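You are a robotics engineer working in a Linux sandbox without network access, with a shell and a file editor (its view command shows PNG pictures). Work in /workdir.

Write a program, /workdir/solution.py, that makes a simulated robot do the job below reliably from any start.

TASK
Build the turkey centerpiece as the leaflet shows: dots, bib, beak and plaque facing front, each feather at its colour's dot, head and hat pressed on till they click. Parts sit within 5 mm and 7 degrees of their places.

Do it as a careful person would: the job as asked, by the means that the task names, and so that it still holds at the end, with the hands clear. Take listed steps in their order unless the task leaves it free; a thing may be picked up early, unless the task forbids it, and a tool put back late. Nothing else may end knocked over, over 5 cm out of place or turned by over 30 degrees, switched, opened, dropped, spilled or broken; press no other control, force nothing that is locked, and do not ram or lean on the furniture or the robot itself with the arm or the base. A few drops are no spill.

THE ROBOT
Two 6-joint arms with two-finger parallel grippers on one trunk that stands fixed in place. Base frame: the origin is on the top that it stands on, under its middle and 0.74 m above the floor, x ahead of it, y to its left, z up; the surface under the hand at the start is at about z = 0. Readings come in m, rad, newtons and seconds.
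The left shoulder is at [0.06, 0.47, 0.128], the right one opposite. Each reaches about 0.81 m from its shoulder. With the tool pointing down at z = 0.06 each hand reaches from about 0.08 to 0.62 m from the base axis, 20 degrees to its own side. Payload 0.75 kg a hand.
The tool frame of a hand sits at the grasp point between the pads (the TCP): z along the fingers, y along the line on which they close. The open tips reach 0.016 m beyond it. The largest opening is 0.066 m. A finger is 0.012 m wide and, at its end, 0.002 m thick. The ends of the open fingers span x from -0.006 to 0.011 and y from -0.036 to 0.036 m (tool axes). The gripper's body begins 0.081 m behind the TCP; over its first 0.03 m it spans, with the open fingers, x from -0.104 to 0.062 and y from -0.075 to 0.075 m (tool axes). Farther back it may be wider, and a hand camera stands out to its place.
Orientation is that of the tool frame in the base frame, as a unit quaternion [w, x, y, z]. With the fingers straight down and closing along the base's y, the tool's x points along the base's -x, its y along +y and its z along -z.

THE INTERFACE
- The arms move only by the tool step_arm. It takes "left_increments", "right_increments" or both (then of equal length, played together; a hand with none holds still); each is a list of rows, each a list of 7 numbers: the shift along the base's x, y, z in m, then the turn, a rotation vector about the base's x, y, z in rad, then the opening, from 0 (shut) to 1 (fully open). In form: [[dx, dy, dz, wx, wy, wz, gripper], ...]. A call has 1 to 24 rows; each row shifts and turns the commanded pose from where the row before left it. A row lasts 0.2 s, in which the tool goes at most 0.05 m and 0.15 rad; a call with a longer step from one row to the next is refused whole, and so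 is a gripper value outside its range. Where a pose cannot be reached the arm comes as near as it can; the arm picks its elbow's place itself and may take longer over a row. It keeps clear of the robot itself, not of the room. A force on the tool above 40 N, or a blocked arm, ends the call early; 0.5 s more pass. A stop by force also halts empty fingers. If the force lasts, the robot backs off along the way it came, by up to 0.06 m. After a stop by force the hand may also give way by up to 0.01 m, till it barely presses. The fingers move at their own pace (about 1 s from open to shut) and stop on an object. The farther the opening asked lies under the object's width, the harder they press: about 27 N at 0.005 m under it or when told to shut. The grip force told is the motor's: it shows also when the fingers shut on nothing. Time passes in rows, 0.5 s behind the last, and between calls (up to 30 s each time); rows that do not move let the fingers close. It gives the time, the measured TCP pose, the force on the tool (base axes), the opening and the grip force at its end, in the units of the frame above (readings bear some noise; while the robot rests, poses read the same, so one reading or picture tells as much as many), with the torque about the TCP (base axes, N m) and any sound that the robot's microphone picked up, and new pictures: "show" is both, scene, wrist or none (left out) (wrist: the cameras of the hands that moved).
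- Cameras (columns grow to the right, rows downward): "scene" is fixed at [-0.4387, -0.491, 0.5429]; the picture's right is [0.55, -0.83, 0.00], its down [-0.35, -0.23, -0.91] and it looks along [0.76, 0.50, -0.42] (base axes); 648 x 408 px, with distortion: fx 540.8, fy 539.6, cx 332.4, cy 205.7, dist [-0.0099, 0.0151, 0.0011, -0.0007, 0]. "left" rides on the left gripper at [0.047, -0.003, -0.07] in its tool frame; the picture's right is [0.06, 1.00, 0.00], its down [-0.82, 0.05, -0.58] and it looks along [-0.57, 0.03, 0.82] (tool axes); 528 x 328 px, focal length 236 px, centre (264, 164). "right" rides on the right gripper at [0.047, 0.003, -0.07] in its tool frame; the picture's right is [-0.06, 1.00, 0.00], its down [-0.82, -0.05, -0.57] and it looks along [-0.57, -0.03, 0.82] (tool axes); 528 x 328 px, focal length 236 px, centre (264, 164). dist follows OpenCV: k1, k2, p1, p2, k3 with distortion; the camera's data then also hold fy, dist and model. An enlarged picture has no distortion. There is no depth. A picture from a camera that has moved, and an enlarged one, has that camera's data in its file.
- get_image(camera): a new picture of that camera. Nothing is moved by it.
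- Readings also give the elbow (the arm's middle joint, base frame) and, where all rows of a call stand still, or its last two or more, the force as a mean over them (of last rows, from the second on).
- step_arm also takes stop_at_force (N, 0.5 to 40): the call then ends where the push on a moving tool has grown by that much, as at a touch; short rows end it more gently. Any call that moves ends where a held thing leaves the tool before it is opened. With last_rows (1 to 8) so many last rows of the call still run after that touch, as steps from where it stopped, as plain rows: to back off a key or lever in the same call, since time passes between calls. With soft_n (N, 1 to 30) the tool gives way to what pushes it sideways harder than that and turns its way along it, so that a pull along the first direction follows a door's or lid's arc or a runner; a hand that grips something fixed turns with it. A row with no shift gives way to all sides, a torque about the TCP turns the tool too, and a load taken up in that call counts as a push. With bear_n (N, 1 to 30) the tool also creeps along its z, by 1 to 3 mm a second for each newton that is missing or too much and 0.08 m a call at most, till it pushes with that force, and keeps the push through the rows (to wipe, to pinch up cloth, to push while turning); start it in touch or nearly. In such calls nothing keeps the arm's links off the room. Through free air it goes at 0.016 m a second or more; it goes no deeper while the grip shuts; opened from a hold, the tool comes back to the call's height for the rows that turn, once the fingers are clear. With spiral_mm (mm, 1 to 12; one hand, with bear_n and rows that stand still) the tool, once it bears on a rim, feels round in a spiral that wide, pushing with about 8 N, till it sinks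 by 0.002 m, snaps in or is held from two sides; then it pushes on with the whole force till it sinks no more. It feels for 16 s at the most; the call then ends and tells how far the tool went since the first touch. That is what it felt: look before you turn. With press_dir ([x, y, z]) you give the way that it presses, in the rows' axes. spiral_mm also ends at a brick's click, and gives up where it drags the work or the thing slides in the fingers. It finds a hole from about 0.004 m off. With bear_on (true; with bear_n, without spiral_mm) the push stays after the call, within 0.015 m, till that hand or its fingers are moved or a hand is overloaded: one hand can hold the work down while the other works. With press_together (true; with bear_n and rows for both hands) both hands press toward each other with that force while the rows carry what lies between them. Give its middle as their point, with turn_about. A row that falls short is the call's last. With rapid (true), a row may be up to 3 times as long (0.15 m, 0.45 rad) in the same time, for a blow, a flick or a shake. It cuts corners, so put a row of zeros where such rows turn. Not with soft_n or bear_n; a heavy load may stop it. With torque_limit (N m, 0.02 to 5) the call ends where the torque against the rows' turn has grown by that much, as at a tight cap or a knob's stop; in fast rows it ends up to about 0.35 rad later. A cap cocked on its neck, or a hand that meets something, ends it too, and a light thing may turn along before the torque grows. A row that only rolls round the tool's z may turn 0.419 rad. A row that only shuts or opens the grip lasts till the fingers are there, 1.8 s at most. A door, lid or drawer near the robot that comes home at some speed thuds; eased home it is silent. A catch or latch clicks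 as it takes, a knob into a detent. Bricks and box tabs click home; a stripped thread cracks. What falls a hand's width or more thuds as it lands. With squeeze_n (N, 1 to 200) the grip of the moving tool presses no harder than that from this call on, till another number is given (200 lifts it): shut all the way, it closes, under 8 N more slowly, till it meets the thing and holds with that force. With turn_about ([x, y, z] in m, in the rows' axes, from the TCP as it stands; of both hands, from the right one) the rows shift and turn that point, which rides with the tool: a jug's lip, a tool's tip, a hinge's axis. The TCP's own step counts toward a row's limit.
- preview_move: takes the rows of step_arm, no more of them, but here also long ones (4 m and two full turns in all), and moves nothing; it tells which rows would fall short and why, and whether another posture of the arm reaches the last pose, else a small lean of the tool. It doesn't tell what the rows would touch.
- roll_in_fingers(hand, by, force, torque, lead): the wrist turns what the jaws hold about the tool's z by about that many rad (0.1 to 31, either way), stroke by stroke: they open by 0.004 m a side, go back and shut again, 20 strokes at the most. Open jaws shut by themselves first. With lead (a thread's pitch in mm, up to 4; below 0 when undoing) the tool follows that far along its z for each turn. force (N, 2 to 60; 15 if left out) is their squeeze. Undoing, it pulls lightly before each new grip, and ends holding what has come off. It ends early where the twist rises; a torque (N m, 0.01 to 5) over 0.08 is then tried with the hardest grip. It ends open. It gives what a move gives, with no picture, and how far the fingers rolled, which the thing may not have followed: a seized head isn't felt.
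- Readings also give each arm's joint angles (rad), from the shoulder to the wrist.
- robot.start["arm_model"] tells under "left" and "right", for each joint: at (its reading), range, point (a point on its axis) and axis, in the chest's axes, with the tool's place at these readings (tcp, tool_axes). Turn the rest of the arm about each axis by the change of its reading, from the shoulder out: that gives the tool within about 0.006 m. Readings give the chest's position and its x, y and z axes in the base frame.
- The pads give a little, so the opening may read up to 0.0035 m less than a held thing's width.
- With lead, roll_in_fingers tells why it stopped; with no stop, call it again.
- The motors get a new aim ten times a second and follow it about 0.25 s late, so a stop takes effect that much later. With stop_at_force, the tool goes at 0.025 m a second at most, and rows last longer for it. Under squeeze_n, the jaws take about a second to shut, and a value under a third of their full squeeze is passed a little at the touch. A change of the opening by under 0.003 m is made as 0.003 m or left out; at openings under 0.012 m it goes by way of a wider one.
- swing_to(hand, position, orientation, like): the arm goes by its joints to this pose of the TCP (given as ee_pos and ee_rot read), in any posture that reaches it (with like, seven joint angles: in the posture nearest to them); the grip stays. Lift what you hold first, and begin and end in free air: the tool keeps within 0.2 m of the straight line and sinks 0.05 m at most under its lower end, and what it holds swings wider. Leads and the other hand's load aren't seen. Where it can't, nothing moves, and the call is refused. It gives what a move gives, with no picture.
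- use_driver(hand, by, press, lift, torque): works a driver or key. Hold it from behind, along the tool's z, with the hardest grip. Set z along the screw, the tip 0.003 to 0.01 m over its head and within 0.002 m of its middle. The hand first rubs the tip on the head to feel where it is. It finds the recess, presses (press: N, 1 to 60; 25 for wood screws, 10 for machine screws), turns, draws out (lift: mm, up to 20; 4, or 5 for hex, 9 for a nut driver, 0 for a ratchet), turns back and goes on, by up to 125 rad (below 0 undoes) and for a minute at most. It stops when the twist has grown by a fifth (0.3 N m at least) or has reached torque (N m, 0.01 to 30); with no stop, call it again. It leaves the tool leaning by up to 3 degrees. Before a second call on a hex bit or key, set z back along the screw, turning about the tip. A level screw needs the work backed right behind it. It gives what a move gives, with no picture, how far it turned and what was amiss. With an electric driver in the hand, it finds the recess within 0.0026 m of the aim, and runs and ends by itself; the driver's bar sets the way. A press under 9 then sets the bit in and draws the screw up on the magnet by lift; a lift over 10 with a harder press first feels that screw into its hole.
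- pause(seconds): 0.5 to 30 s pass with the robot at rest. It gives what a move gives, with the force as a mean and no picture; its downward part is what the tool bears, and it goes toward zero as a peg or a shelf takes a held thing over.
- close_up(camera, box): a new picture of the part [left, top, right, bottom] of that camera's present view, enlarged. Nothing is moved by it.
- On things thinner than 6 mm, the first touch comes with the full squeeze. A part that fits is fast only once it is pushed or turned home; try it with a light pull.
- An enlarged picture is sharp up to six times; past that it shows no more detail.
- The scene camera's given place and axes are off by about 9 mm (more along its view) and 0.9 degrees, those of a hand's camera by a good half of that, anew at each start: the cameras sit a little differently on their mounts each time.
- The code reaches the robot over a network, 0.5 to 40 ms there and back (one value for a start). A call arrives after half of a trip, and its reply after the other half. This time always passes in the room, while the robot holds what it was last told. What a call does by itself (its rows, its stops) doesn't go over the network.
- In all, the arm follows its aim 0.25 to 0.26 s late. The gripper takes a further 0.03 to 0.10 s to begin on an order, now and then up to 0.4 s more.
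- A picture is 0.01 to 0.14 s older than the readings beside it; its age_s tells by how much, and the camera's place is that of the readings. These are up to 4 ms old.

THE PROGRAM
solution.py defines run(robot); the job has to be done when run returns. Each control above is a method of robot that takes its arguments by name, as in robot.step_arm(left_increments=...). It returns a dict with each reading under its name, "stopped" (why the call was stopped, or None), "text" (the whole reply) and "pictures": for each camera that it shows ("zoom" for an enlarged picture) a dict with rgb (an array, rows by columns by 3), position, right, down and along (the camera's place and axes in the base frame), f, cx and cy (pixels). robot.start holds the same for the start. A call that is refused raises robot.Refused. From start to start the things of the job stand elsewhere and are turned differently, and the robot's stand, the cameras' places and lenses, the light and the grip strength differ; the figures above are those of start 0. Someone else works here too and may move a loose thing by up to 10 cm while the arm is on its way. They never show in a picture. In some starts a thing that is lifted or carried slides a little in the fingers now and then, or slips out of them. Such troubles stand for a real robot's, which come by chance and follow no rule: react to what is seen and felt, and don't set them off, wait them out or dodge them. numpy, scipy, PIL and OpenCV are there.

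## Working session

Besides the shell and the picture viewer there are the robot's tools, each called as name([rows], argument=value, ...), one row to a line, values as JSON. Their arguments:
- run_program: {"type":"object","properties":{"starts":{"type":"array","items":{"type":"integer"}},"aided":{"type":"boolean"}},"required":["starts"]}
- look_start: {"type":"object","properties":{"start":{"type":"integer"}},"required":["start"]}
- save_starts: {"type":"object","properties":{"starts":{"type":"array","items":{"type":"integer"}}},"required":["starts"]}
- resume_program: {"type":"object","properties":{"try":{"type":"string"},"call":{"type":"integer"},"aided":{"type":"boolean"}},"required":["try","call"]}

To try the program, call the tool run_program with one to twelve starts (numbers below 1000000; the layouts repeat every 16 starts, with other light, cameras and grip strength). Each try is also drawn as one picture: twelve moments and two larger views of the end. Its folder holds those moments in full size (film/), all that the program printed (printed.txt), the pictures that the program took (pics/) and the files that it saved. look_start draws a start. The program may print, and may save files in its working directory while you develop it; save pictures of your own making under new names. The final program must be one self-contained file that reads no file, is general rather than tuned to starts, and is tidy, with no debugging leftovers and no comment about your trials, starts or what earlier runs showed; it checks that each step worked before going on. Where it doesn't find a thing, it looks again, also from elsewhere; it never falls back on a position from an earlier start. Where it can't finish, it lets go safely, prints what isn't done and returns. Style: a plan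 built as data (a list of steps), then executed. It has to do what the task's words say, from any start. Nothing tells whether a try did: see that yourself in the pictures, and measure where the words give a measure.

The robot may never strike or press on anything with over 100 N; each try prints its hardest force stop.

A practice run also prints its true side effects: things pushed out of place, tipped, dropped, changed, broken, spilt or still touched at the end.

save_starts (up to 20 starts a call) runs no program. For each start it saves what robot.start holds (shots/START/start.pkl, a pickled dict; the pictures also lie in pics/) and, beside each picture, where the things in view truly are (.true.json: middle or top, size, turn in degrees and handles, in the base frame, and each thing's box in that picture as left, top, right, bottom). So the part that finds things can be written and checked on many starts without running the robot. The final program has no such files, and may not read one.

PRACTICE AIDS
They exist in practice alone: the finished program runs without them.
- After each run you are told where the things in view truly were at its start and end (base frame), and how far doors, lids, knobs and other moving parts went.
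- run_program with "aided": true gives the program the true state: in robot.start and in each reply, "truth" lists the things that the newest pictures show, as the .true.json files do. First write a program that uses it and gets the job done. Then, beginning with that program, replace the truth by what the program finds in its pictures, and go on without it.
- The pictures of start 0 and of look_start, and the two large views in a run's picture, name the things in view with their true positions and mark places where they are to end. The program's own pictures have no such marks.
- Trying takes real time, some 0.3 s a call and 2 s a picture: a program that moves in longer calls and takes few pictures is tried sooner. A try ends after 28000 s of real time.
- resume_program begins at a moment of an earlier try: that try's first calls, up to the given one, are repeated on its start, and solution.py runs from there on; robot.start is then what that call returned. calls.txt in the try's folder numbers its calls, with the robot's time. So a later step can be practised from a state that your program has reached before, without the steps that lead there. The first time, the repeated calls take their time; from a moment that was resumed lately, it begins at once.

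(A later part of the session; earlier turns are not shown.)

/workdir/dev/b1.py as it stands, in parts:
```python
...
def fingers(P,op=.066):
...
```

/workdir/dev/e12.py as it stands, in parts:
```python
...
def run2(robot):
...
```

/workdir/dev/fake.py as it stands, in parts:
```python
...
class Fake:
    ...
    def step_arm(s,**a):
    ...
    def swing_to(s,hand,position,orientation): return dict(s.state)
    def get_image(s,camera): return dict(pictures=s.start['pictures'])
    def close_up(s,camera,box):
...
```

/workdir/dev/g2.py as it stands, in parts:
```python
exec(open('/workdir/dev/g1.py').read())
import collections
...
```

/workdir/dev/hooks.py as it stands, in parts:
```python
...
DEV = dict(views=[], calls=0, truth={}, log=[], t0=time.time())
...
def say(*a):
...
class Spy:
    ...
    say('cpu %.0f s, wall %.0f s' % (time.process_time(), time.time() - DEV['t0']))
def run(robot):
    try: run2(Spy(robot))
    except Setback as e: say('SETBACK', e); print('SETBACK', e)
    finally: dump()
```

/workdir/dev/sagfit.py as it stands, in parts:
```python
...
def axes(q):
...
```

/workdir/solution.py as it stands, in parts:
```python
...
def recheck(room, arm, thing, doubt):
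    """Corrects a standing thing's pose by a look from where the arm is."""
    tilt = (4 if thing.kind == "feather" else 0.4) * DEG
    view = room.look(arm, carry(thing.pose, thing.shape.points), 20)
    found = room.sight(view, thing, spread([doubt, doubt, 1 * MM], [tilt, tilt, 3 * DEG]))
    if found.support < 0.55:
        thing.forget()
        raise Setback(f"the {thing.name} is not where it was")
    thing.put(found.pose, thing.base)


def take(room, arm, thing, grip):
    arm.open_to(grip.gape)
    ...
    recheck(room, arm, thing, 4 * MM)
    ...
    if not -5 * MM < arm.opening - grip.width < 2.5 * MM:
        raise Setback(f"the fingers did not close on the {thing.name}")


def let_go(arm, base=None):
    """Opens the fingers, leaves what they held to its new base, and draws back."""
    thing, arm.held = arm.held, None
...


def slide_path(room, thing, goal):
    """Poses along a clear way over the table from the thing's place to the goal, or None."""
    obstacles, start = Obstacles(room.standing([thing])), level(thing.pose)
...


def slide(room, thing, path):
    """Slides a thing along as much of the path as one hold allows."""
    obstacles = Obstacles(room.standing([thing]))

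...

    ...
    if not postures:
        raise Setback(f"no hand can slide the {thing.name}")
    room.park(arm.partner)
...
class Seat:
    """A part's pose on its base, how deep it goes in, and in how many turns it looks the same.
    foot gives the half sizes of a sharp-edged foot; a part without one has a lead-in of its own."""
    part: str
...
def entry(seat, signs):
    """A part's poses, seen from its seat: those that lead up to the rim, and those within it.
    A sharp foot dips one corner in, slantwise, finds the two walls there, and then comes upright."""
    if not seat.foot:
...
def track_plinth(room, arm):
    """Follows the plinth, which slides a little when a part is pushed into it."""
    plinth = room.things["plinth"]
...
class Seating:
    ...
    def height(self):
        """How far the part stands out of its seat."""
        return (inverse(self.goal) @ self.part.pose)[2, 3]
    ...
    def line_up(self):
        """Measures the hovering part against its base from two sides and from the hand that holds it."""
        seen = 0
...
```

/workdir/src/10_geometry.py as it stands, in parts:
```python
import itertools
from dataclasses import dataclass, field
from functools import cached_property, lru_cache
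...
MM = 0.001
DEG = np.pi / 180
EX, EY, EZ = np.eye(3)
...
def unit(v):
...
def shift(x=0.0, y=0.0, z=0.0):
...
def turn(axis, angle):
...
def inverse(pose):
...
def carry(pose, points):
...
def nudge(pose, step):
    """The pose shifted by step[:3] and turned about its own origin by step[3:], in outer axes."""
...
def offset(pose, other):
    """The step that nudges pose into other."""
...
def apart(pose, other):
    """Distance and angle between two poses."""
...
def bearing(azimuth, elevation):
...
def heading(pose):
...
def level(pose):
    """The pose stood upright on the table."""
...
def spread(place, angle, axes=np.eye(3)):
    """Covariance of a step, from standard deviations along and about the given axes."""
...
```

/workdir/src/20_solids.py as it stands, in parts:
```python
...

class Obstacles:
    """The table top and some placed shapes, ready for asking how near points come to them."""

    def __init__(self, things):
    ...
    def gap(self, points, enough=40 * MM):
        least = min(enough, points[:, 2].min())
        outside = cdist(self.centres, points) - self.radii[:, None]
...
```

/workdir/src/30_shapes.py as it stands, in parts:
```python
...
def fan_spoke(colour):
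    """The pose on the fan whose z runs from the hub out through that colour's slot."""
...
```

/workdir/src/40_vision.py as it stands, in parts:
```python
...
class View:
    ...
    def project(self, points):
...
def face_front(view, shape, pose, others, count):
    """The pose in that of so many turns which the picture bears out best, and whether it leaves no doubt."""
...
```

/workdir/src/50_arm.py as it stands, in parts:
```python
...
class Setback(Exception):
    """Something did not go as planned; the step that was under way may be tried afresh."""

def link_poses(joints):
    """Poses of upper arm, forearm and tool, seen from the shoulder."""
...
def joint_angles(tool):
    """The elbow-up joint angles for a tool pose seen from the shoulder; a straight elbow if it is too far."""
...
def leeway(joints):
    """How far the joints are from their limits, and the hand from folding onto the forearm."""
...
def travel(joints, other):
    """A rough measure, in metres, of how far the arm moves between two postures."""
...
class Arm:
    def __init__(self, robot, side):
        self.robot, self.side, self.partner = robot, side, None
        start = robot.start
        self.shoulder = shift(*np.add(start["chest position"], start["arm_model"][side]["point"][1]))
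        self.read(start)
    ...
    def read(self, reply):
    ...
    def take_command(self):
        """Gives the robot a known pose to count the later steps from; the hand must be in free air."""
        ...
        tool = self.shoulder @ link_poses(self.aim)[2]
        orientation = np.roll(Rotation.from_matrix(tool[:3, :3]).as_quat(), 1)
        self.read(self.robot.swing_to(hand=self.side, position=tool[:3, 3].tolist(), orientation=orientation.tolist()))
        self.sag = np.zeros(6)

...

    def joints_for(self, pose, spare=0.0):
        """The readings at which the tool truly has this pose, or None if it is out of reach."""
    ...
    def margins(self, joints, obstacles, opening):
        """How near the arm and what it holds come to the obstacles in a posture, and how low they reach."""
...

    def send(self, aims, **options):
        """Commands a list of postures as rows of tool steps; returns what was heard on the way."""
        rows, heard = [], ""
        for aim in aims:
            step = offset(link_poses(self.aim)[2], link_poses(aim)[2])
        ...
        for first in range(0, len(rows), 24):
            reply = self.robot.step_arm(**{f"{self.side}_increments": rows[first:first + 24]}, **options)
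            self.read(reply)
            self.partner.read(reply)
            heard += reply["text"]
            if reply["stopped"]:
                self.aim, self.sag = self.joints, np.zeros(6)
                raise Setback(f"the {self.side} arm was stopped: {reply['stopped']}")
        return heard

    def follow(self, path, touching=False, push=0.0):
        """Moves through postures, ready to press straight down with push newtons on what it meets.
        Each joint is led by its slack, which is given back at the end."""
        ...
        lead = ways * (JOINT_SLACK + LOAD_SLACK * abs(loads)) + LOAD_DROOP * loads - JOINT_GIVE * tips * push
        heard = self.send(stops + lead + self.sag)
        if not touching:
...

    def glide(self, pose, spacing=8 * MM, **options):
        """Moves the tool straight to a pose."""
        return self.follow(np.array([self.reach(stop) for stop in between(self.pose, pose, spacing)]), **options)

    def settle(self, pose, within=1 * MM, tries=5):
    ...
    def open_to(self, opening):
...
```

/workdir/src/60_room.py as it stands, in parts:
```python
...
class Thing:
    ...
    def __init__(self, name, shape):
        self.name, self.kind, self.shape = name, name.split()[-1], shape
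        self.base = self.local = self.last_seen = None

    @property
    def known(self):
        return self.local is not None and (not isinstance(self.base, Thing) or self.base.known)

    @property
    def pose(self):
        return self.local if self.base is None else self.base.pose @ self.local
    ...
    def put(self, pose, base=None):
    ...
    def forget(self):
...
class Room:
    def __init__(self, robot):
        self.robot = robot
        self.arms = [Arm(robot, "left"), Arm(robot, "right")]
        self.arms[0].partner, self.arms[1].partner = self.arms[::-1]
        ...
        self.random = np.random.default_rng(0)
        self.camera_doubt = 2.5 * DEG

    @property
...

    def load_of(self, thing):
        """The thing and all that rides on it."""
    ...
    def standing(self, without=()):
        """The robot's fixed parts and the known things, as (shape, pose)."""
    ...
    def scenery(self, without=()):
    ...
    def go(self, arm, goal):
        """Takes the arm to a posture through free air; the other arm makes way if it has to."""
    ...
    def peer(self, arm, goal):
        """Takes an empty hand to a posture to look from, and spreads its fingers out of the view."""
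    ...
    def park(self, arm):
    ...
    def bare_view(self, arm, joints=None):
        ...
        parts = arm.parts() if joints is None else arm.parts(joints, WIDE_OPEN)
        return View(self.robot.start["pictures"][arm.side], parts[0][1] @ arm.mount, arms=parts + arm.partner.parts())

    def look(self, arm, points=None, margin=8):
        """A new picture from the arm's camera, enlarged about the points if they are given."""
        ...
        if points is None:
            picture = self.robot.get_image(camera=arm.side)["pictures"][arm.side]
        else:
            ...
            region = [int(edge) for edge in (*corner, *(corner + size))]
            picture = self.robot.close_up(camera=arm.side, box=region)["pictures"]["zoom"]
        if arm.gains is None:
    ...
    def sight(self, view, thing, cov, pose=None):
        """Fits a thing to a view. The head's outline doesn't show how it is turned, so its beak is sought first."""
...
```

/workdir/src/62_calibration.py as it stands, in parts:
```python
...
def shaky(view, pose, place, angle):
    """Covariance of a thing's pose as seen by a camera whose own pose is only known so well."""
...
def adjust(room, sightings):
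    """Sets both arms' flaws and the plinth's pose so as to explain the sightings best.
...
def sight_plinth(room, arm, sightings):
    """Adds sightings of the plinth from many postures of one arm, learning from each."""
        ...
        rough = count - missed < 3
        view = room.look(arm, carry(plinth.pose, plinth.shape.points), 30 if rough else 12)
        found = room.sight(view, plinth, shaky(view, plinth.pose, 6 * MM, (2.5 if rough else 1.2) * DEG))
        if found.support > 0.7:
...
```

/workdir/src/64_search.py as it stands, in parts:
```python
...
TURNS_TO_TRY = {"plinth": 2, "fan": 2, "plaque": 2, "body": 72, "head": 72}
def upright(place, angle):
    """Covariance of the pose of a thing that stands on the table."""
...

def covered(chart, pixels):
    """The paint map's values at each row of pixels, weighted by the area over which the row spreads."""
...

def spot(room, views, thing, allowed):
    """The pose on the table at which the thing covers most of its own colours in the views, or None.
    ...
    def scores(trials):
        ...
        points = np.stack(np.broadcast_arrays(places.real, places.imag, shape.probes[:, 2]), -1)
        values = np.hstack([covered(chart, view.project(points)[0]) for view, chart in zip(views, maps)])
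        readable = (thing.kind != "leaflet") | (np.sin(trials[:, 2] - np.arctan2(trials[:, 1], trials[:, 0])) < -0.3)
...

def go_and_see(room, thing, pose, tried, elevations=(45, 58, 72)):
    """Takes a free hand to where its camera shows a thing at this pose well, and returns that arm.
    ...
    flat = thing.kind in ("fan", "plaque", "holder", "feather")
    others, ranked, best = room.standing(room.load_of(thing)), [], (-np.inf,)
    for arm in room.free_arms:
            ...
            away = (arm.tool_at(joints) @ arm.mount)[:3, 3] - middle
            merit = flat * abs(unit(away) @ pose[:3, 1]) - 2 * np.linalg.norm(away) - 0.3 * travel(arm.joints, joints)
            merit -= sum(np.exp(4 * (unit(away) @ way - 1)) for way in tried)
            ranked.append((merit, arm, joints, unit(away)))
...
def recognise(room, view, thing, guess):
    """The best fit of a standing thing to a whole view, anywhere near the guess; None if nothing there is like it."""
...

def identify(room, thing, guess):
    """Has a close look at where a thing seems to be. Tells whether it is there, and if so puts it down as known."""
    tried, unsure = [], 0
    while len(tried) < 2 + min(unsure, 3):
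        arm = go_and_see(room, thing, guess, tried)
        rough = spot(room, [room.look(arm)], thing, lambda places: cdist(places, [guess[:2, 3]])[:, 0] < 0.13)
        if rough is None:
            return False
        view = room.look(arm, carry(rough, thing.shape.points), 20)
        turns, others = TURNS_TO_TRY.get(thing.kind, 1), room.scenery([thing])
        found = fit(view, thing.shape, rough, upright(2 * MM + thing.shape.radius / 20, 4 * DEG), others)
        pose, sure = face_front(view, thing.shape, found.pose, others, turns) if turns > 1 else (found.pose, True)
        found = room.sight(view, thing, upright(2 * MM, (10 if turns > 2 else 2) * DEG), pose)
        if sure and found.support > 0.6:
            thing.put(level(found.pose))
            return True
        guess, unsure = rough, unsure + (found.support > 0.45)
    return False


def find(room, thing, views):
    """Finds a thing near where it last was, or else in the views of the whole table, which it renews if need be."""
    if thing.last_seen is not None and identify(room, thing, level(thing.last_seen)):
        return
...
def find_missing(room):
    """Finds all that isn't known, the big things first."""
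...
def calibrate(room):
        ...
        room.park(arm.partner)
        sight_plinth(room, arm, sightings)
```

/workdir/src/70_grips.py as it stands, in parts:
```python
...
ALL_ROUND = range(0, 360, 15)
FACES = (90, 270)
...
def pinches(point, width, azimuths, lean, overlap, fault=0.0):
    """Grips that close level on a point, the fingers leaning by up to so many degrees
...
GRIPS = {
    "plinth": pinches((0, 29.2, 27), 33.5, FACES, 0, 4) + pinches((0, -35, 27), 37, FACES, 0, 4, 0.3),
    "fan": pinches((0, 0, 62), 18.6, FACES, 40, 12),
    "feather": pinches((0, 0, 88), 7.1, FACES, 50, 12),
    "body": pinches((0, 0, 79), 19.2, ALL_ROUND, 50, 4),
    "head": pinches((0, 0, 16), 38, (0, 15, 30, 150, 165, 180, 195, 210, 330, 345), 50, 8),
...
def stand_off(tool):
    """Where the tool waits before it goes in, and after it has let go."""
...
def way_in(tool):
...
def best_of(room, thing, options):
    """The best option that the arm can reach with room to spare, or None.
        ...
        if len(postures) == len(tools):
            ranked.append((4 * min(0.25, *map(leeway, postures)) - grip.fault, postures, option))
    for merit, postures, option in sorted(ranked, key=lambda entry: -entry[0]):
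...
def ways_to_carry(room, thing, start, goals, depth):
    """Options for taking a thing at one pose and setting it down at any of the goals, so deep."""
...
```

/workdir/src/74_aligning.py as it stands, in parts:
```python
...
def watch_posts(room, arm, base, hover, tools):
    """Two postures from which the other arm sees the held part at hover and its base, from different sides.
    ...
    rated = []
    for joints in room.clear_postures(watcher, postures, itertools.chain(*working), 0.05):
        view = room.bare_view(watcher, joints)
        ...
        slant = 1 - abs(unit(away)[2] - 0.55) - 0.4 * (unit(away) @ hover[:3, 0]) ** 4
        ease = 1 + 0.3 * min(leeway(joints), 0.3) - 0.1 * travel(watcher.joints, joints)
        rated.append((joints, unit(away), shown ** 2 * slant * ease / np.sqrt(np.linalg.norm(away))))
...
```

```bash
cd /workdir && python3 - <<'E'
import sys;sys.path.insert(0,'dev');from sub import sub
sub('src/20_solids.py','''class Obstacles:
    """The table top and some placed shapes, ready for asking how near points come to them."""
''','''FAR_SIDE, SUPPLY_HEIGHT = 0.65, 0.15


class Obstacles:
    """The table top, the supplies along its far side and some placed shapes,
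    ready for asking how near points come to them."""
''','least = min(enough, points[:, 2].min())','least = min(enough, points[:, 2].min(), np.maximum(FAR_SIDE - points[:, 0], points[:, 2] - SUPPLY_HEIGHT).min())')
sub('src/50_arm.py','def link_poses(joints):','''class Line:
    """Passes calls on to the robot, and counts the clicks that its microphone picks up."""

    def __init__(self, robot):
        self.robot, self.start, self.clicks = robot, robot.start, 0

    def call(self, control, **arguments):
        try:
            reply = getattr(self.robot, control)(**arguments)
        except self.robot.Refused as refusal:
            raise Setback(f"{control} was refused: {refusal}") from refusal
        self.clicks += any(sound in str(reply.get("heard")) for sound in ("snap", "click"))
        return reply


def link_poses(joints):''',
'''    def __init__(self, robot, side):
        self.robot, self.side, self.partner = robot, side, None
        start = robot.start
''','''    def __init__(self, line, side):
        self.line, self.side, self.partner = line, side, None
        start = line.start
''',
'''        orientation = np.roll(Rotation.from_matrix(tool[:3, :3]).as_quat(), 1)
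        self.read(self.robot.swing_to(hand=self.side, position=tool[:3, 3].tolist(), orientation=orientation.tolist()))
''','''        orientation = np.roll(Rotation.from_matrix(tool[:3, :3]).as_quat(), 1).tolist()
        self.read(self.line.call("swing_to", hand=self.side, position=tool[:3, 3].tolist(), orientation=orientation))
''',
'''    def send(self, aims, **options):
        """Commands a list of postures as rows of tool steps; returns what was heard on the way."""
        rows, heard = [], ""
''','''    def send(self, aims):
        """Commands a list of postures as rows of tool steps."""
        rows = []
''','''self.robot.step_arm(**{f"{self.side}_increments": rows[first:first + 24]}, **options)''','''self.line.call("step_arm", **{f"{self.side}_increments": rows[first:first + 24]})''',
'''            heard += reply["text"]
''','','''        return heard

    def follow''','''
    def follow''','heard = self.send(stops','self.send(stops','''        return heard

    def glide''','''
    def glide''','return self.follow(np.array([self.reach(stop)','self.follow(np.array([self.reach(stop)',
'''    def joints_for(self''','''    @property
    def grips(self):
        """Whether the fingers stand as far apart as the hold needs."""
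        return max(self.hold.width - 5 * MM, 0.4 * self.hold.width) < self.opening < self.hold.width + 3 * MM

    def joints_for(self''')
sub('src/60_room.py','''        self.robot = robot
        self.arms = [Arm(robot, "left"), Arm(robot, "right")]''','''        self.line = Line(robot)
        self.arms = [Arm(self.line, "left"), Arm(self.line, "right")]''',
'self.robot.start["pictures"]','self.line.start["pictures"]','self.robot.get_image(camera=arm.side)','self.line.call("get_image", camera=arm.side)','self.robot.close_up(camera=arm.side, box=region)','self.line.call("close_up", camera=arm.side, box=region)',
'self.camera_doubt = 2.5 * DEG\n','self.camera_doubt, self.setbacks = 3 * DEG, 0\n',
'''    def load_of(self''','''    def whim(self):
        """A random term for a merit, so that other choices are made once a step has failed."""
        return 0.15 * min(self.setbacks, 2) * self.random.normal()

    def load_of(self''',
'self.base = self.local = self.last_seen = None\n','self.base = self.local = self.last_seen = self.taken_from = None\n        self.clicked = False\n')
sub('src/62_calibration.py','''30 if rough else 12)''','''40 if rough else 12)''','(2.5 if rough else 1.2)','(3 if rough else 1.2)')
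s=open('src/64_search.py').read()
a=s.index('def covered(');b=s.index('def spot(')
s=s[:a]+'''def covered(view, chart, points):
    """The paint map's values at each row of points, weighted by the area of the picture that each stands for."""
    pixels, depth = view.project(points)
    x, y = np.moveaxis(pixels - pixels.mean(1, keepdims=True), -1, 0)
    area = np.sqrt(np.maximum(x.var(1) * y.var(1) - (x * y).mean(1) ** 2, 0))
    share = np.maximum(depth, 0.1) ** -3
    share *= np.minimum(area, 8000)[:, None] / 100 / share.mean(1, keepdims=True)
    return share * cv2.remap(chart, (pixels / 2 - 0.5).astype(np.float32), None, cv2.INTER_LINEAR)


'''+s[b:]
s=s.replace('covered(chart, view.project(points)[0])','covered(view, chart, points)')
a=s.index('def go_and_see(');b=s.index('    others, ranked, best =')
s=s[:a]+'''def go_and_see(room, thing, pose, tried, elevations=(45, 58, 72), frontal=False):
    """Takes a free hand to where its camera shows a thing at this pose well, and returns that arm.
    It shuns the directions in tried, and adds the new one."""
    middle, marks, reach = carry(pose, thing.shape.centre), carry(pose, thing.shape.probes), 0.2 + thing.shape.radius
    flat = thing.kind in ("fan", "plaque", "holder", "feather")
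'''+s[b:]
s=s.replace('''            merit = flat * abs(unit(away) @ pose[:3, 1]) - 2 * np.linalg.norm(away) - 0.3 * travel(arm.joints, joints)
            merit -= sum(''','''            facing = -unit(away) @ pose[:3, 1]
            merit = (2 * facing if frontal else flat * abs(facing)) - 2 * np.linalg.norm(away) + room.whim()
            merit -= 0.3 * travel(arm.joints, joints) + sum(''')
a=s.index('def identify(');b=s.index('def find(')
s=s[:a]+'''def identify(room, thing, guess):
    """Has a close look at where a thing seems to be. Tells whether it is there, and if so puts it down as known."""
    turns, readable = TURNS_TO_TRY.get(thing.kind, 1), thing.kind == "leaflet"
    tried, unsure = [], 0
    while len(tried) < 2 + min(unsure, 3):
        arm = go_and_see(room, thing, guess, tried, frontal=readable)
        found = recognise(room, room.look(arm), thing, guess)
        if found is None:
            return False
        view = room.look(arm, carry(found.pose, thing.shape.points), 20)
        found, sure = room.sight(view, thing, upright(2 * MM, 2 * DEG) + shaky(view, guess, 0, 0.3 * DEG), found.pose), True
        if turns > 1:
            pose, sure = face_front(view, thing.shape, found.pose, room.scenery([thing]), turns)
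            found = room.sight(view, thing, upright(2 * MM, (10 if turns > 2 else 2) * DEG), pose)
        if sure and found.support > (0.85 if readable else 0.6):
            thing.put(level(found.pose))
            return True
        if found.support > 0.45:
            guess, unsure = level(found.pose), unsure + 1
    return False


'''+s[b:]
s=s.replace('''        sight_plinth(room, arm, sightings)
''','''        sight_plinth(room, arm, sightings)
    if np.percentile(abs(adjust(room, sightings)), 90) > 3:
        plinth.forget()
        raise Setback("the looks at the plinth do not agree")
    room.camera_doubt = 0.4 * DEG
''')
open('src/64_search.py','w').write(s)
sub('src/70_grips.py','''pinches((0, 29.2, 27), 33.5, FACES, 0, 4) + pinches((0, -35, 27), 37, FACES, 0, 4, 0.3)''','''pinches((0, 29.2, 28), 33.5, FACES, 20, 4) + pinches((0, -35, 28), 37, FACES, 20, 4, 0.3)''',
'- grip.fault, postures','- grip.fault + room.whim(), postures')
E
cat > src/72_handling.py <<'E'


# ---------------------------------------------------------------- taking, moving and letting go

def recheck(room, arm, thing, doubt):
    """Corrects a standing thing's pose by a look from where the arm is."""
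    tilt = (4 if thing.kind == "feather" else 0.4) * DEG
    view = room.look(arm, carry(thing.pose, thing.shape.points), 20)
    found = room.sight(view, thing, spread([doubt, doubt, 1 * MM], [tilt, tilt, 3 * DEG]))
    if found.support < 0.55:
        thing.forget()
        raise Setback(f"the {thing.name} is not where it was")
    thing.put(found.pose, thing.base)


def approach(room, arm, thing, tool, opening):
    """Brings the fingers to just short of a tool pose, given in the thing's frame, looking on the way."""
    room.park(arm.partner)
    arm.open_to(opening)
    room.go(arm, arm.reach(stand_off(thing.pose @ tool)))
    recheck(room, arm, thing, 4 * MM)
    arm.glide(way_in(thing.pose @ tool)[1])
    recheck(room, arm, thing, 1.5 * MM)


def take(room, arm, thing, grip):
    approach(room, arm, thing, grip.pose, grip.gape)
    arm.settle(thing.pose @ grip.pose)
    arm.open_to(0)
    arm.held, arm.hold, thing.taken_from = thing, grip, (thing.pose, thing.base)
    thing.put(arm.pose @ inverse(grip.pose), arm)
    if not arm.grips:
        let_go(arm, thing.taken_from[1])
        raise Setback(f"the fingers did not close on the {thing.name}")


def lift(arm):
    """Draws the held part straight out of whatever it stands in."""
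    height = (45 if arm.held.kind == "feather" else 30) * MM
    arm.glide(shift(*arm.held.pose[:3, 2] * height) @ arm.pose)


def draw_back(arm):
    for tool in way_in(arm.pose)[1::-1]:
        arm.glide(tool)


def let_go(arm, base=None):
    """Opens the fingers, leaves what they held to its new base, and draws back."""
    thing, arm.held = arm.held, None
    thing.put(thing.pose, base)
    arm.open_to(arm.hold.gape)
    draw_back(arm)


def set_down(room, arm, pose, base=None):
    """Stands the held part at a pose, and lets go."""
    thing = arm.held
    tool = pose @ inverse(thing.local)
    room.go(arm, arm.reach(shift(z=40 * MM) @ tool))
    arm.settle(shift(z=(24 if base else 8) * MM) @ tool)
    arm.glide(shift(z=-2 * MM) @ tool, 2.5 * MM, touching=True, push=1)
    let_go(arm, base)
    thing.put(pose, base)


def stopover(room, thing, goals, depth):
    """A way to carry a part to a free place on the table from which a hand can take it on to one of the goals."""
    obstacles = Obstacles(room.standing([thing]))
    for x, y, yaw in room.random.uniform((0.15, -0.35, -np.pi), (0.48, 0.3, np.pi), (400, 3)):
        place = shift(x, y) @ turn(EZ, yaw)
        if (obstacles.gap(carry(shift(z=30 * MM) @ place, thing.shape.skin)) > 29 * MM
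                and obstacles.gap(carry(place, thing.shape.skin[thing.shape.skin[:, 2] > 15 * MM])) > 15 * MM
                and best_of(room, thing, ways_to_carry(room, thing, place, goals, depth))):
            option = best_of(room, thing, ways_to_carry(room, thing, thing.pose, [place], 0))
            if option:
                return option
    raise Setback(f"no hand can carry the {thing.name} to its place")


def pick_up(room, thing, goals, depth):
    """Takes a part by a hold that lets it be set at one of the goals. Returns the arm and that goal."""
    if thing.base in room.arms:
        arm = thing.base
        return arm, max(goals, key=lambda goal: leeway(joint_angles(inverse(arm.base) @ goal @ inverse(thing.local))))
    for _ in range(3):
        direct = best_of(room, thing, ways_to_carry(room, thing, thing.pose, goals, depth))
        if direct is None and thing.kind == "feather":
            break
        arm, grip, _, goal = direct or stopover(room, thing, goals, depth)
        take(room, arm, thing, grip)
        lift(arm)
        if direct:
            return arm, goal
        set_down(room, arm, goal)
    raise Setback(f"no hand can carry the {thing.name} to its place")
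E
cat > src/78_plinth.py <<'E'


# ---------------------------------------------------------------- turning the plinth to where it can be worked on

def rim_of(thing):
    skin = thing.shape.skin[thing.shape.skin[:, 2] > 20 * MM]
    return skin[(abs(skin[:, :2]) > skin[:, :2].max(0) - 3 * MM).any(1)]


def workable(room, pose, seats):
    """Whether every part could be brought into its seat if the plinth stood at this pose."""
    kept = {thing: (thing.base, thing.local) for thing in room.things.values()}
    room.things["plinth"].put(pose)
    try:
        for seat in seats:
            part, goals = room.things[seat.part], seat.goals(room)
            start = part.pose if part.kind == "feather" else goals[0]
            if not best_of(room, part, ways_to_carry(room, part, start, goals, seat.depth)):
                return False
            part.put(goals[0], room.things[seat.base])
        return True
    finally:
        for thing, (base, local) in kept.items():
            thing.base, thing.local = base, local


def work_places(room):
    """Free poses for the plinth, the handiest first: its back to the left arm, and near to both arms."""
    plinth, shoulder = room.things["plinth"], room.arms[0].shoulder[:2, 3]
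    obstacles, rim = Obstacles(room.standing([plinth])), rim_of(plinth)
    handy = shoulder + 0.49 * bearing(-59 * DEG, 0)[:2]
    steps = itertools.product(np.arange(-0.09, 0.09, 0.01), np.arange(-0.15, 0.07, 0.01), np.arange(-10, 6, 5) * DEG)
    for dx, dy, angle in sorted(steps, key=lambda step: np.hypot(*step[:2]) + 0.11 * abs(step[2])):
        x, y = handy + (dx, dy)
        pose = shift(x, y) @ turn(EZ, np.arctan2(y - shoulder[1], x - shoulder[0]) + 90 * DEG + angle)
        if obstacles.gap(carry(pose, rim)) > 18 * MM:
            yield pose


def slide_path(room, thing, goal):
    """Poses along a clear way over the table from the thing's place to the goal, or None."""
    obstacles, start, rim = Obstacles(room.standing([thing])), level(thing.pose), rim_of(thing)
    ends = np.array([[*pose[:2, 3], heading(pose)] for pose in (start, goal)])
    ends[1, 2] = ends[0, 2] + offset(start, goal)[5]
    wanted = min(14 * MM, obstacles.gap(carry(start, rim)) - 1 * MM)
    for boldness in np.linspace(0.2 * min(room.setbacks, 1), 1, 600):
        stops = np.array([ends[0], *ends + room.random.normal(size=(2, 3)) * [0.06, 0.06, 0.3] * boldness, ends[1]])
        if boldness > 0.5 and room.random.random() < 0.5:
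            stops[2:, 2] -= 2 * np.pi * np.sign(ends[1, 2] - ends[0, 2])
        path = [shift(x, y) @ turn(EZ, yaw) for a, b in zip(stops, stops[1:])
                for x, y, yaw in np.linspace(a, b, int(np.linalg.norm((b - a) * [1, 1, 0.13]) / (8 * MM)) + 2)[1:]]
        if all(obstacles.gap(carry(pose, rim)) > wanted for pose in room.random.permutation(path)):
            return path
    return None


def slide(room, thing, path):
    """Slides a thing along as much of the path as one hold allows."""
    obstacles = Obstacles(room.standing([thing]))

    def stretch(arm, grip):
        postures = []
        for tool in [stand_off(thing.pose @ grip.pose)] + [pose @ grip.pose for pose in path]:
            joints = arm.joints_for(tool, 0.06)
            if joints is None or arm.margins(joints, obstacles, grip.gape)[0] < 6 * MM:
                break
            if postures and abs(joints - postures[-1]).max() > 1 or arm.joints_for(stand_off(tool), 0.03) is None:
                break
            postures.append(joints)
        return postures[1:]

    holds = [(arm, grip, stretch(arm, grip)) for arm in room.arms for grip in GRIPS[thing.kind]]
    arm, grip, postures = max(holds, key=lambda hold: len(hold[2]) * (1 - hold[1].fault / 3 + room.whim() / 3))
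    if not postures:
        raise Setback(f"no hand can slide the {thing.name}")
    take(room, arm, thing, grip)
    try:
        arm.follow(np.array(postures), touching=True)
        end = path[len(postures) - 1]
        miss = offset(level(thing.pose), end)
        arm.glide(nudge(end, miss) @ grip.pose, touching=True)
    finally:
        let_go(arm)
        thing.put(level(thing.pose))


def place_plinth(room, seats):
    """Slides the plinth, stretch by stretch, till all of its seats are within reach."""
    plinth = room.things["plinth"]
    places = (pose for pose in itertools.islice(work_places(room), 120) if workable(room, pose, seats))
    ways = ((pose, slide_path(room, plinth, pose)) for pose in itertools.islice(places, 10))
    goal, path = next((way for way in ways if way[1]), (None, None))
    for _ in range(6):
        if path is None:
            break
        distance, angle = apart(plinth.pose, goal)
        if distance < 16 * MM and angle < 7 * DEG and workable(room, plinth.pose, seats):
            return
        slide(room, plinth, path)
        track_plinth(room, go_and_see(room, plinth, plinth.pose, []), 10 * MM)
        path = slide_path(room, plinth, goal)
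    raise Setback("the plinth cannot be brought to a place where it can be worked on")
E
python3 - <<'E'
import sys;sys.path.insert(0,'/workdir/dev');from sub import sub
sub('/workdir/src/74_aligning.py','itertools.chain(*working), 0.05)','itertools.chain(*working), 0.1)','- 0.1 * travel(watcher.joints, joints)','- 0.1 * travel(watcher.joints, joints) + room.whim()')
E
cat > src/76_seating.py <<'E'


# ---------------------------------------------------------------- putting a held part into its seat

@dataclass
class Seat:
    """A part's pose on its base, how deep it goes in, and in how many turns it looks the same.
    foot gives the half sizes of a sharp-edged foot; a part without one has a lead-in of its own."""
    part: str
    base: str
    pose: np.ndarray
    depth: float
    turns: int = 1
    foot: tuple = ()
    clicks: bool = False

    def goals(self, room):
        return [room.things[self.base].pose @ self.pose @ turn(EZ, 2 * np.pi * k / self.turns) for k in range(self.turns)]

    def nearest_goal(self, room):
        return min(self.goals(room), key=lambda goal: apart(goal, room.things[self.part].pose)[1])

    def miss(self, room):
        """The step from the seat to the part, in the seat's axes."""
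        return offset(np.eye(4), inverse(self.nearest_goal(room)) @ room.things[self.part].pose)

    def holds(self, room):
        """Whether the part is in the seat. One that clicks may still stand proud, and be turned."""
        miss = self.miss(room)
        height, angles = (self.depth, miss[3:5]) if self.clicks else (3 * MM, miss[3:])
        return np.linalg.norm(miss[:2]) < 4 * MM and miss[2] < height and np.linalg.norm(angles) < 7 * DEG


def entry(seat, signs):
    """A part's poses, seen from its seat: those that lead up to the rim, and those within it.
    A sharp foot dips one corner in, slantwise, finds the two walls there, and then comes upright."""
    if not seat.foot:
        inside = seat.depth - (3 if seat.clicks else 7) * MM
        return [shift(z=seat.depth + height * MM) for height in (12, 8, 4)], [shift(z=inside)]
    foot, press = np.array(seat.foot) * MM, 1.3 * MM
    lean = np.minimum(np.arcsin(2.25 * MM / foot), 15 * DEG)
    tilted = turn(EY, signs[0] * lean[0]) @ turn(EX, -signs[1] * lean[1]) @ shift(*(-foot * signs))
    poses = [shift(*(signs * (foot + np.minimum(-foot * np.sin(lean) - height, press))), seat.depth + height) @ tilted
             for height in np.array([11, 7, 3, -5.5]) * MM]
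    return poses[:3], [poses[3], shift(*(signs * press), 1 * MM)]


def track_plinth(room, arm, doubt=4 * MM):
    """Follows the plinth, which slides a little when a part is pushed into it."""
    plinth = room.things["plinth"]
    view = room.look(arm, carry(plinth.pose, plinth.shape.points), 15 + doubt / MM)
    cov = shaky(view, plinth.pose, 1 * MM, 0.3 * DEG) + spread([doubt, doubt, 0], [0, 0, doubt / 0.11])
    found = room.sight(view, plinth, cov)
    if found.support > 0.45:
        plinth.put(level(found.pose))


class Seating:
    """One arm fits the part that it holds into a slot while the other watches."""

    def __init__(self, room, arm, seat, goal):
        self.room, self.arm, self.watcher, self.seat = room, arm, arm.partner, seat
        self.part, self.base = room.things[seat.part], room.things[seat.base]
        self.local = inverse(self.base.pose) @ goal
        self.cov = spread(3 * MM, (5 if seat.clicks else 2) * DEG)
        corners = itertools.product((-1, 1), repeat=2) if seat.foot else [(1, 1)]
        ways = [entry(seat, np.array(signs)) for signs in corners]
        options = [(arm, arm.hold, [self.tool_for(pose) for pose in above + within], above, within)
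                   for above, within in ways]
        tools, self.above, self.within = (best_of(room, self.part, options) or options[0])[2:]
        self.hover = self.above.pop(0)
        self.posts = watch_posts(room, arm, self.base, self.goal @ self.hover,
                                 [tools[0], tools[3], *way_in(tools[-1])])

    @property
    def goal(self):
        return self.base.pose @ self.local

    @property
    def height(self):
        """How far the part stands out of its seat."""
        return (inverse(self.goal) @ self.part.pose)[2, 3]

    def tool_for(self, pose):
        return self.goal @ pose @ inverse(self.part.local)

    def check(self, arm):
        cov = compare(self.room, arm, self.part, self.base, self.cov)
        self.cov = self.cov if cov is None else cov
        return cov is not None

    def line_up(self):
        """Measures the hovering part against its base from two sides and from the hand that holds it."""
        seen = 0
        for post in sorted(self.posts, key=lambda joints: travel(joints, self.watcher.joints)):
            self.room.peer(self.watcher, post)
            seen += self.check(self.watcher)
        return seen + self.check(self.arm) > 1

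    def insert(self):
        """Leads the part past the rim and pushes it down; tells whether it got there."""
        for pose in self.above:
            self.arm.glide(self.tool_for(pose))
        for pose in self.within:
            self.arm.glide(self.tool_for(pose), 2.5 * MM, touching=True)
        for beyond in (2, 5, 8) if self.height < self.seat.depth - 3 * MM else ():
            aside = (inverse(self.goal) @ self.part.pose)[:2, 3]
            self.arm.glide(self.tool_for(shift(*aside, -beyond * MM)), 2.5 * MM, touching=True)
            if self.height < 2 * MM:
                return True
        return False

    def back_off(self):
        way_out = self.goal[:3, 2] * (self.hover[2, 3] - self.height)
        self.arm.glide(shift(*way_out) @ self.arm.pose, 4 * MM, touching=True)
        self.arm.glide(self.tool_for(self.hover))
        track_plinth(self.room, self.watcher)

    def fit_part(self):
        self.room.go(self.arm, self.arm.reach(self.tool_for(self.hover @ shift(z=15 * MM))))
        self.arm.glide(self.tool_for(self.hover))
        for _ in range(5):
            if not self.line_up():
                self.cov = self.cov + spread(5 * MM, 7 * DEG)
            elif self.insert():
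                return
            else:
                self.back_off()
                self.cov = self.cov + spread(1.5 * MM, 1.5 * DEG)
        raise Setback(f"the {self.part.name} does not go into its place")


class PegSeating(Seating):
    """The same for a part that goes on a peg, as far as a light push takes it."""

    def seen_height(self):
        self.cov = self.cov + spread(1.5 * MM, 2 * DEG)
        self.check(self.watcher)
        return self.height

    def insert(self):
        arm, depth = self.arm, self.seat.depth
        arm.glide(self.tool_for(shift(z=depth + 6 * MM)))
        arm.settle(self.tool_for(shift(z=depth + 2.5 * MM)), tries=6)
        inside = self.tool_for(self.within[0])
        for push in (1, 3):
            arm.glide(inside, 2.5 * MM, touching=True, push=push)
        if self.seen_height() > depth - 0.5 * MM:
            # A part that has caught after all would pull its base out of the plinth, so a short tug comes first.
            arm.glide(shift(z=5 * MM) @ arm.pose, 2.5 * MM, touching=True)
            if self.seen_height() > depth + 0.5 * MM:
                return False
        arm.glide(inside, 2.5 * MM, touching=True, push=6)
        arm.follow([arm.joints], touching=True)
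        return True


def examine(room, seat, arm=None, enough=None):
    """Measures a part that stands free against its base, from ever new sides, till it is seen to be right.
    The first look is from where the given arm is. Tells whether the part was seen at all."""
    part, base = room.things[seat.part], room.things[seat.base]
    cov, tried, seen = spread(2.5 * MM, np.array([3, 3, 10 if seat.clicks else 3]) * DEG), [], 0
    for _ in range(4):
        arm = arm or go_and_see(room, part, part.pose, tried, (30, 42, 55), bool(part.shape.tells))
        narrowed = compare(room, arm, part, base, cov)
        cov, seen, arm = cov if narrowed is None else narrowed, seen + (narrowed is not None), None
        sure = seen and (seat.turns > 2 or cov[5, 5] < (2.5 * DEG) ** 2)
        if seen > 2 or sure and (enough or seat.holds)(room):
            break
    return seen > 0


def mount(room, seat):
    """Carries a part to its seat, fits it, lets go, and makes sure that it sits there."""
    part, base = room.things[seat.part], room.things[seat.base]
    if part.base is base and seat.holds(room):
        return
    arm, goal = pick_up(room, part, seat.goals(room), seat.depth)
    clicks = room.line.clicks
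    seating = (PegSeating if seat.clicks else Seating)(room, arm, seat, goal)
    seating.fit_part()
    let_go(arm, base)
    part.put(goal @ shift(z=seating.height * seat.clicks), base)
    part.clicked = room.line.clicks > clicks
    track_plinth(room, arm.partner)
    if not examine(room, seat, arm.partner):
        part.forget()
        raise Setback(f"the {part.name} is gone from its place")
    if not seat.holds(room):
        raise Setback(f"the {part.name} does not sit right")
    if not seat.clicks:
        part.put(seat.nearest_goal(room), base)
E
cat > src/77_pressing.py <<'E'


# ---------------------------------------------------------------- pressing a part on till it clicks

def upright_hold(room, part, grips):
    """The arm and the grip with which to press on a part from straight above."""
    options = [(arm, replace(grip, fault=30 * grip.fault), way_in(part.pose @ grip.pose))
               for arm in room.arms for grip in grips]
    option = best_of(room, part, options)
    if option is None:
        raise Setback(f"no hand can press on the {part.name}")
    return option[:2]


def bear_down(room, arm, tool):
    """Pushes down at a tool pose, ever harder, till something clicks; tells whether it did."""
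    clicks = room.line.clicks
    for push in range(4, 37, 4):
        arm.follow([arm.reach(tool)], touching=True, push=push)
        if room.line.clicks > clicks or np.linalg.norm(offset(tool, arm.pose)[:2]) > 6 * MM:
            break
    arm.follow([arm.joints], touching=True)
    return room.line.clicks > clicks


def press_head(room, seat):
    """Takes the head by its peg, turns its beak to the front, and presses it home."""
    head, body = room.things[seat.part], room.things[seat.base]
    if not head.clicked:
        mount(room, seat)

    def faces_front(_):
        return abs(seat.miss(room)[5]) < 3 * DEG

    for _ in range(4):
        if head.clicked and faces_front(room):
            head.put(seat.nearest_goal(room) @ turn(EZ, seat.miss(room)[5]), body)
            return
        miss = seat.miss(room)
        arm, grip = upright_hold(room, head, pinches((0, 0, 39), 5, ALL_ROUND, 10, 2.3))
        take(room, arm, head, grip)
        try:
            arm.glide(head.pose @ turn(EZ, -miss[5]) @ grip.pose, touching=True)
            head.clicked = head.clicked or bear_down(room, arm, shift(z=-miss[2]) @ arm.pose)
        finally:
            let_go(arm, body)
        head.put(seat.nearest_goal(room) @ shift(z=0 if head.clicked else miss[2]), body)
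        if not examine(room, seat, enough=faces_front):
            head.forget()
            raise Setback("the head is gone from its place")
    raise Setback("the head does not click home with its beak to the front")


def press_hat(room, seat):
    """Presses on the hat's crown with shut fingers."""
    hat, crown = room.things[seat.part], room.things[seat.part].shape.points[:, 2].max()
    if not hat.clicked:
        mount(room, seat)
        arm, grip = upright_hold(room, hat, pinches((0, 0, crown / MM), -16, ALL_ROUND, 10, -1))
        approach(room, arm, hat, grip.pose, 0)
        arm.settle(shift(z=3 * MM) @ hat.pose @ grip.pose)
        hat.clicked = bear_down(room, arm, shift(z=-2 * MM) @ hat.pose @ grip.pose)
        draw_back(arm)
        examine(room, seat)
    if not hat.clicked or not seat.holds(room):
        raise Setback("the hat does not click home")
    hat.put(seat.nearest_goal(room), room.things[seat.base])
E
cat > src/80_plan.py <<'E'


# ---------------------------------------------------------------- the plan, and carrying it out

TRIES_PER_STEP = 5


@dataclass
class Step:
    job: str
    action: object
    arguments: tuple = ()


def inspect(room, seats):
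    """Looks the finished turkey over, part by part."""
    plinth = room.things["plinth"]
    arm = go_and_see(room, plinth, plinth.pose, [], (35, 45), frontal=True)
    track_plinth(room, arm)
    amiss = [seat.part for seat in seats if not (examine(room, seat, arm) and seat.holds(room))]
    if amiss:
        raise Setback("out of place: " + ", ".join(amiss))


def clear_hands(room):
    for arm in room.arms:
        room.park(arm)


def make_plan():
    """The leaflet's steps in its order, with what has to come before and after them."""
    fan = Seat("fan", "plinth", shift(0, 56 * MM, 21 * MM), 11 * MM, foot=(66, 9.3))
    feathers = [Seat(f"{colour} feather", "fan", fan_spoke(colour) @ shift(z=43 * MM), 23 * MM, turns=2)
                for colour in ("yellow", "green", "orange", "red", "purple", "teal", "pink")]
    body = Seat("body", "plinth", shift(0, -2 * MM, 21 * MM), 11 * MM, foot=(20, 14))
    head = Seat("head", "body", shift(z=84 * MM), 7 * MM, clicks=True)
    hat = Seat("hat", "head", shift(z=35.7 * MM), 7 * MM, turns=24, clicks=True)
    plaque = Seat("plaque", "plinth", shift(0, -60 * MM, 21 * MM), 11 * MM, foot=(60, 6))
    seats = [fan, *feathers, body, head, hat, plaque]
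    return [
        Step("learn how the arms and cameras err", calibrate),
        Step("find the kit", find_missing),
        Step("turn the plinth to where both hands reach it", place_plinth, (seats,)),
        *[Step(f"fit the {seat.part}", mount, (seat,)) for seat in (fan, *feathers, body)],
        Step("set the head on", mount, (head,)),
        Step("press the head home", press_head, (head,)),
        Step("set the hat on", mount, (hat,)),
        Step("press the hat home", press_hat, (hat,)),
        Step("fit the plaque", mount, (plaque,)),
        Step("look the turkey over", inspect, (seats,)),
        Step("take the hands away", clear_hands),
    ]


def free_hands(room, keep_feathers):
    """After a setback: gets the hands clear of the work, and puts back what they hold."""
    for arm in room.arms:
        if arm.held and not arm.grips:
            arm.held.forget()
            arm.held = None
        if arm.margins(arm.joints, room.obstacles(arm), arm.opening)[0] < 8 * MM:
            with suppress(Setback):
                lift(arm) if arm.held else draw_back(arm)
        arm.take_command()
        if arm.held and not (keep_feathers and arm.held.kind == "feather"):
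            set_down(room, arm, *arm.held.taken_from)


def carry_out(room, step):
    """Does one step, afresh after each setback; tells whether it got done."""
    for room.setbacks in range(TRIES_PER_STEP):
        try:
            if room.setbacks:
                free_hands(room, keep_feathers=True)
                if step.action is not calibrate:
                    find_missing(room)
            step.action(room, *step.arguments)
            return True
        except Setback as setback:
            print(f"Setback at '{step.job}': {setback}.")
    return False


def run(robot):
    room, plan = Room(robot), make_plan()
    undone = list(itertools.dropwhile(lambda step: carry_out(room, step), plan))
    if undone:
        with suppress(Setback):
            free_hands(room, keep_feathers=False)
        with suppress(Setback):
            clear_hands(room)
    print("Not done: " + "; ".join(step.job for step in undone) if undone else "The turkey is built.")
E
python3 - <<'E'
import sys;sys.path.insert(0,'/workdir/dev');from sub import sub
sub('/workdir/src/10_geometry.py','from dataclasses import dataclass, field','from contextlib import suppress\nfrom dataclasses import dataclass, field, replace')
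sub('/workdir/dev/hooks.py','''def run(robot):
    try: run2(Spy(robot))''','''run2=run
def run(robot):
    try: run2(Spy(robot))''')
E
cat > dev/full.py <<'E'
# dev: logging around the real program
DEV['quiet']=1
def t2(n):
    t=DEV['truth'].get(n)
    return '%s %s y%s t%s'%(n.split()[0],[round(1000*x) for x in t['centre']],t['yaw'],t['tilt']) if t else ''
def mm(e): return np.r_[e[:3]/MM,e[3:]/DEG].round(1)
def logged(owner,name,after=None,before=None):
    f=owner[name] if isinstance(owner,dict) else getattr(owner,name)
    def g(*a,**k):
        if before: say(*before(*a,**k))
        try: r=f(*a,**k)
        except Setback as e:
            if not getattr(e,'said',0): say('!! SETBACK in',name,':',e);e.said=1
            raise
        if after: say(*after(r,*a,**k))
        return r
    owner.__setitem__(name,g) if isinstance(owner,dict) else setattr(owner,name,g)
G_=globals()
logged(G_,'carry_out',before=lambda room,step:('== %s'%step.job,'t %.0f cpu %.0f'%(DEV.get('felt',{}).get('t',0),time.process_time())))
logged(G_,'identify',lambda r,room,t,g:(' identify',t.name,g[:2,3],r,'sup %.2f'%(DEV['views'][-1]['fits'][-1][5] if DEV['views'][-1]['fits'] else -1)))
logged(G_,'take',lambda r,room,arm,t,g:(' took',t.name,arm.side,'lean %.0f op %.1f'%(np.degrees(np.arccos(-g.pose[2,2])),arm.opening/MM)))
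logged(G_,'recheck',lambda r,room,arm,t,d:('   recheck sup %.2f'%DEV['views'][-1]['fits'][-1][5],mm(offset(*DEV['views'][-1]['fits'][-1][1:4:2]))))
logged(G_,'set_down',lambda r,room,arm,p,b=None:(' set down',p[:2,3]))
logged(G_,'slide',before=lambda room,t,path:(' slide',len(path),mm(offset(t.pose,path[-1]))[[0,1,5]],'to',path[-1][:2,3]))
logged(G_,'track_plinth',lambda r,room,arm,*a:('   plinth sup %.2f'%DEV['views'][-1]['fits'][-1][5],mm(offset(*DEV['views'][-1]['fits'][-1][1:4:2]))[[0,1,5]]))
logged(G_,'examine',lambda r,room,seat,*a,**k:(' examine',seat.part,r,mm(seat.miss(room)),t2(seat.part)))
logged(G_,'bear_down',lambda r,room,arm,tool:(' bear',r,arm.side,mm(offset(tool,arm.pose))[:3]))
for n in('mount','press_head','press_hat','place_plinth','calibrate','find_missing','free_hands','inspect','clear_hands'): logged(G_,n)
for c in(Seating,PegSeating): logged(c,'insert',lambda r,s:(' insert',s.part.kind,'IN' if r else 'OUT',mm(s.seat.miss(s.room)),t2(s.part.name)))
logged(PegSeating,'seen_height',lambda r,s:('   seen height %.1f'%(r/MM),))
_compare=compare
def compare(room,arm,thing,base,cov):
    p=thing.pose;c=_compare(room,arm,thing,base,cov);R=p[:3,:3];e=offset(p,thing.pose);F=DEV['views'][-1]['fits']
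    say('   cmp',arm.side[0],'sup',*['%.2f'%f[5] for f in F],*((mm(np.r_[e[:3]@R,e[3:]@R]),) if c is not None else ['FAILED']));return c
E
./build.sh dev/hooks.py dev/full.py; python3 dev/g2.py 020 leaflet,fan 5
```

```text
leaflet 9/-1/0.9 9/-1/0.9 10/-1/0.8 3/1/1.0 5/-1/1.0 4/-1/1.0 4/0/1.0 4/0/1.0 5/-0/0.8 8/0/0.9 8/0/0.8 5/-0/0.9 7/-0/0.7 2/-0/0.9 11/-1/1.0 8/-0/0.9 6/-1/1.0 7/-1/1.0 7/-1/1.0 7/-1/1.0 1/-1/0.9 8/-0/1.0 3/0/0.9 125/0/0.7(5:167) 3/-0/0.9 5/-0/0.9 3/-0/1.0 119/3/0.7(6:29) 3/-1/0.9 2/-0/1.0
fan 7/-1/0.9 8/-1/0.8 6/-1/0.9 7/-1/0.7 6/-1/0.8 9/-1/0.6 5/0/0.9 8/0/0.9 7/1/0.7 8/0/0.6 7/-0/0.7 8/-0/0.7 7/0/0.9 6/-0/0.8 8/0/0.8 2/0/0.6 3/0/0.7 3/-0/0.7 6/0/0.9 2/-0/0.9 5/-0/0.7 2/-1/0.9 6/-1/0.7 6/-1/0.6 8/-1/0.7 6/-0/0.8 9/0/0.6 6/-0/0.7 3/-1/0.9 5/-1/0.9 8/-0/0.7 5/-0/0.7 6/-1/0.9 4/-1/0.7 5/-0/0.9 3/-0/0.9 1/-0/0.8 105/-21/0.3(7:123) 2/-0/0.7 0/-1/0.7
```

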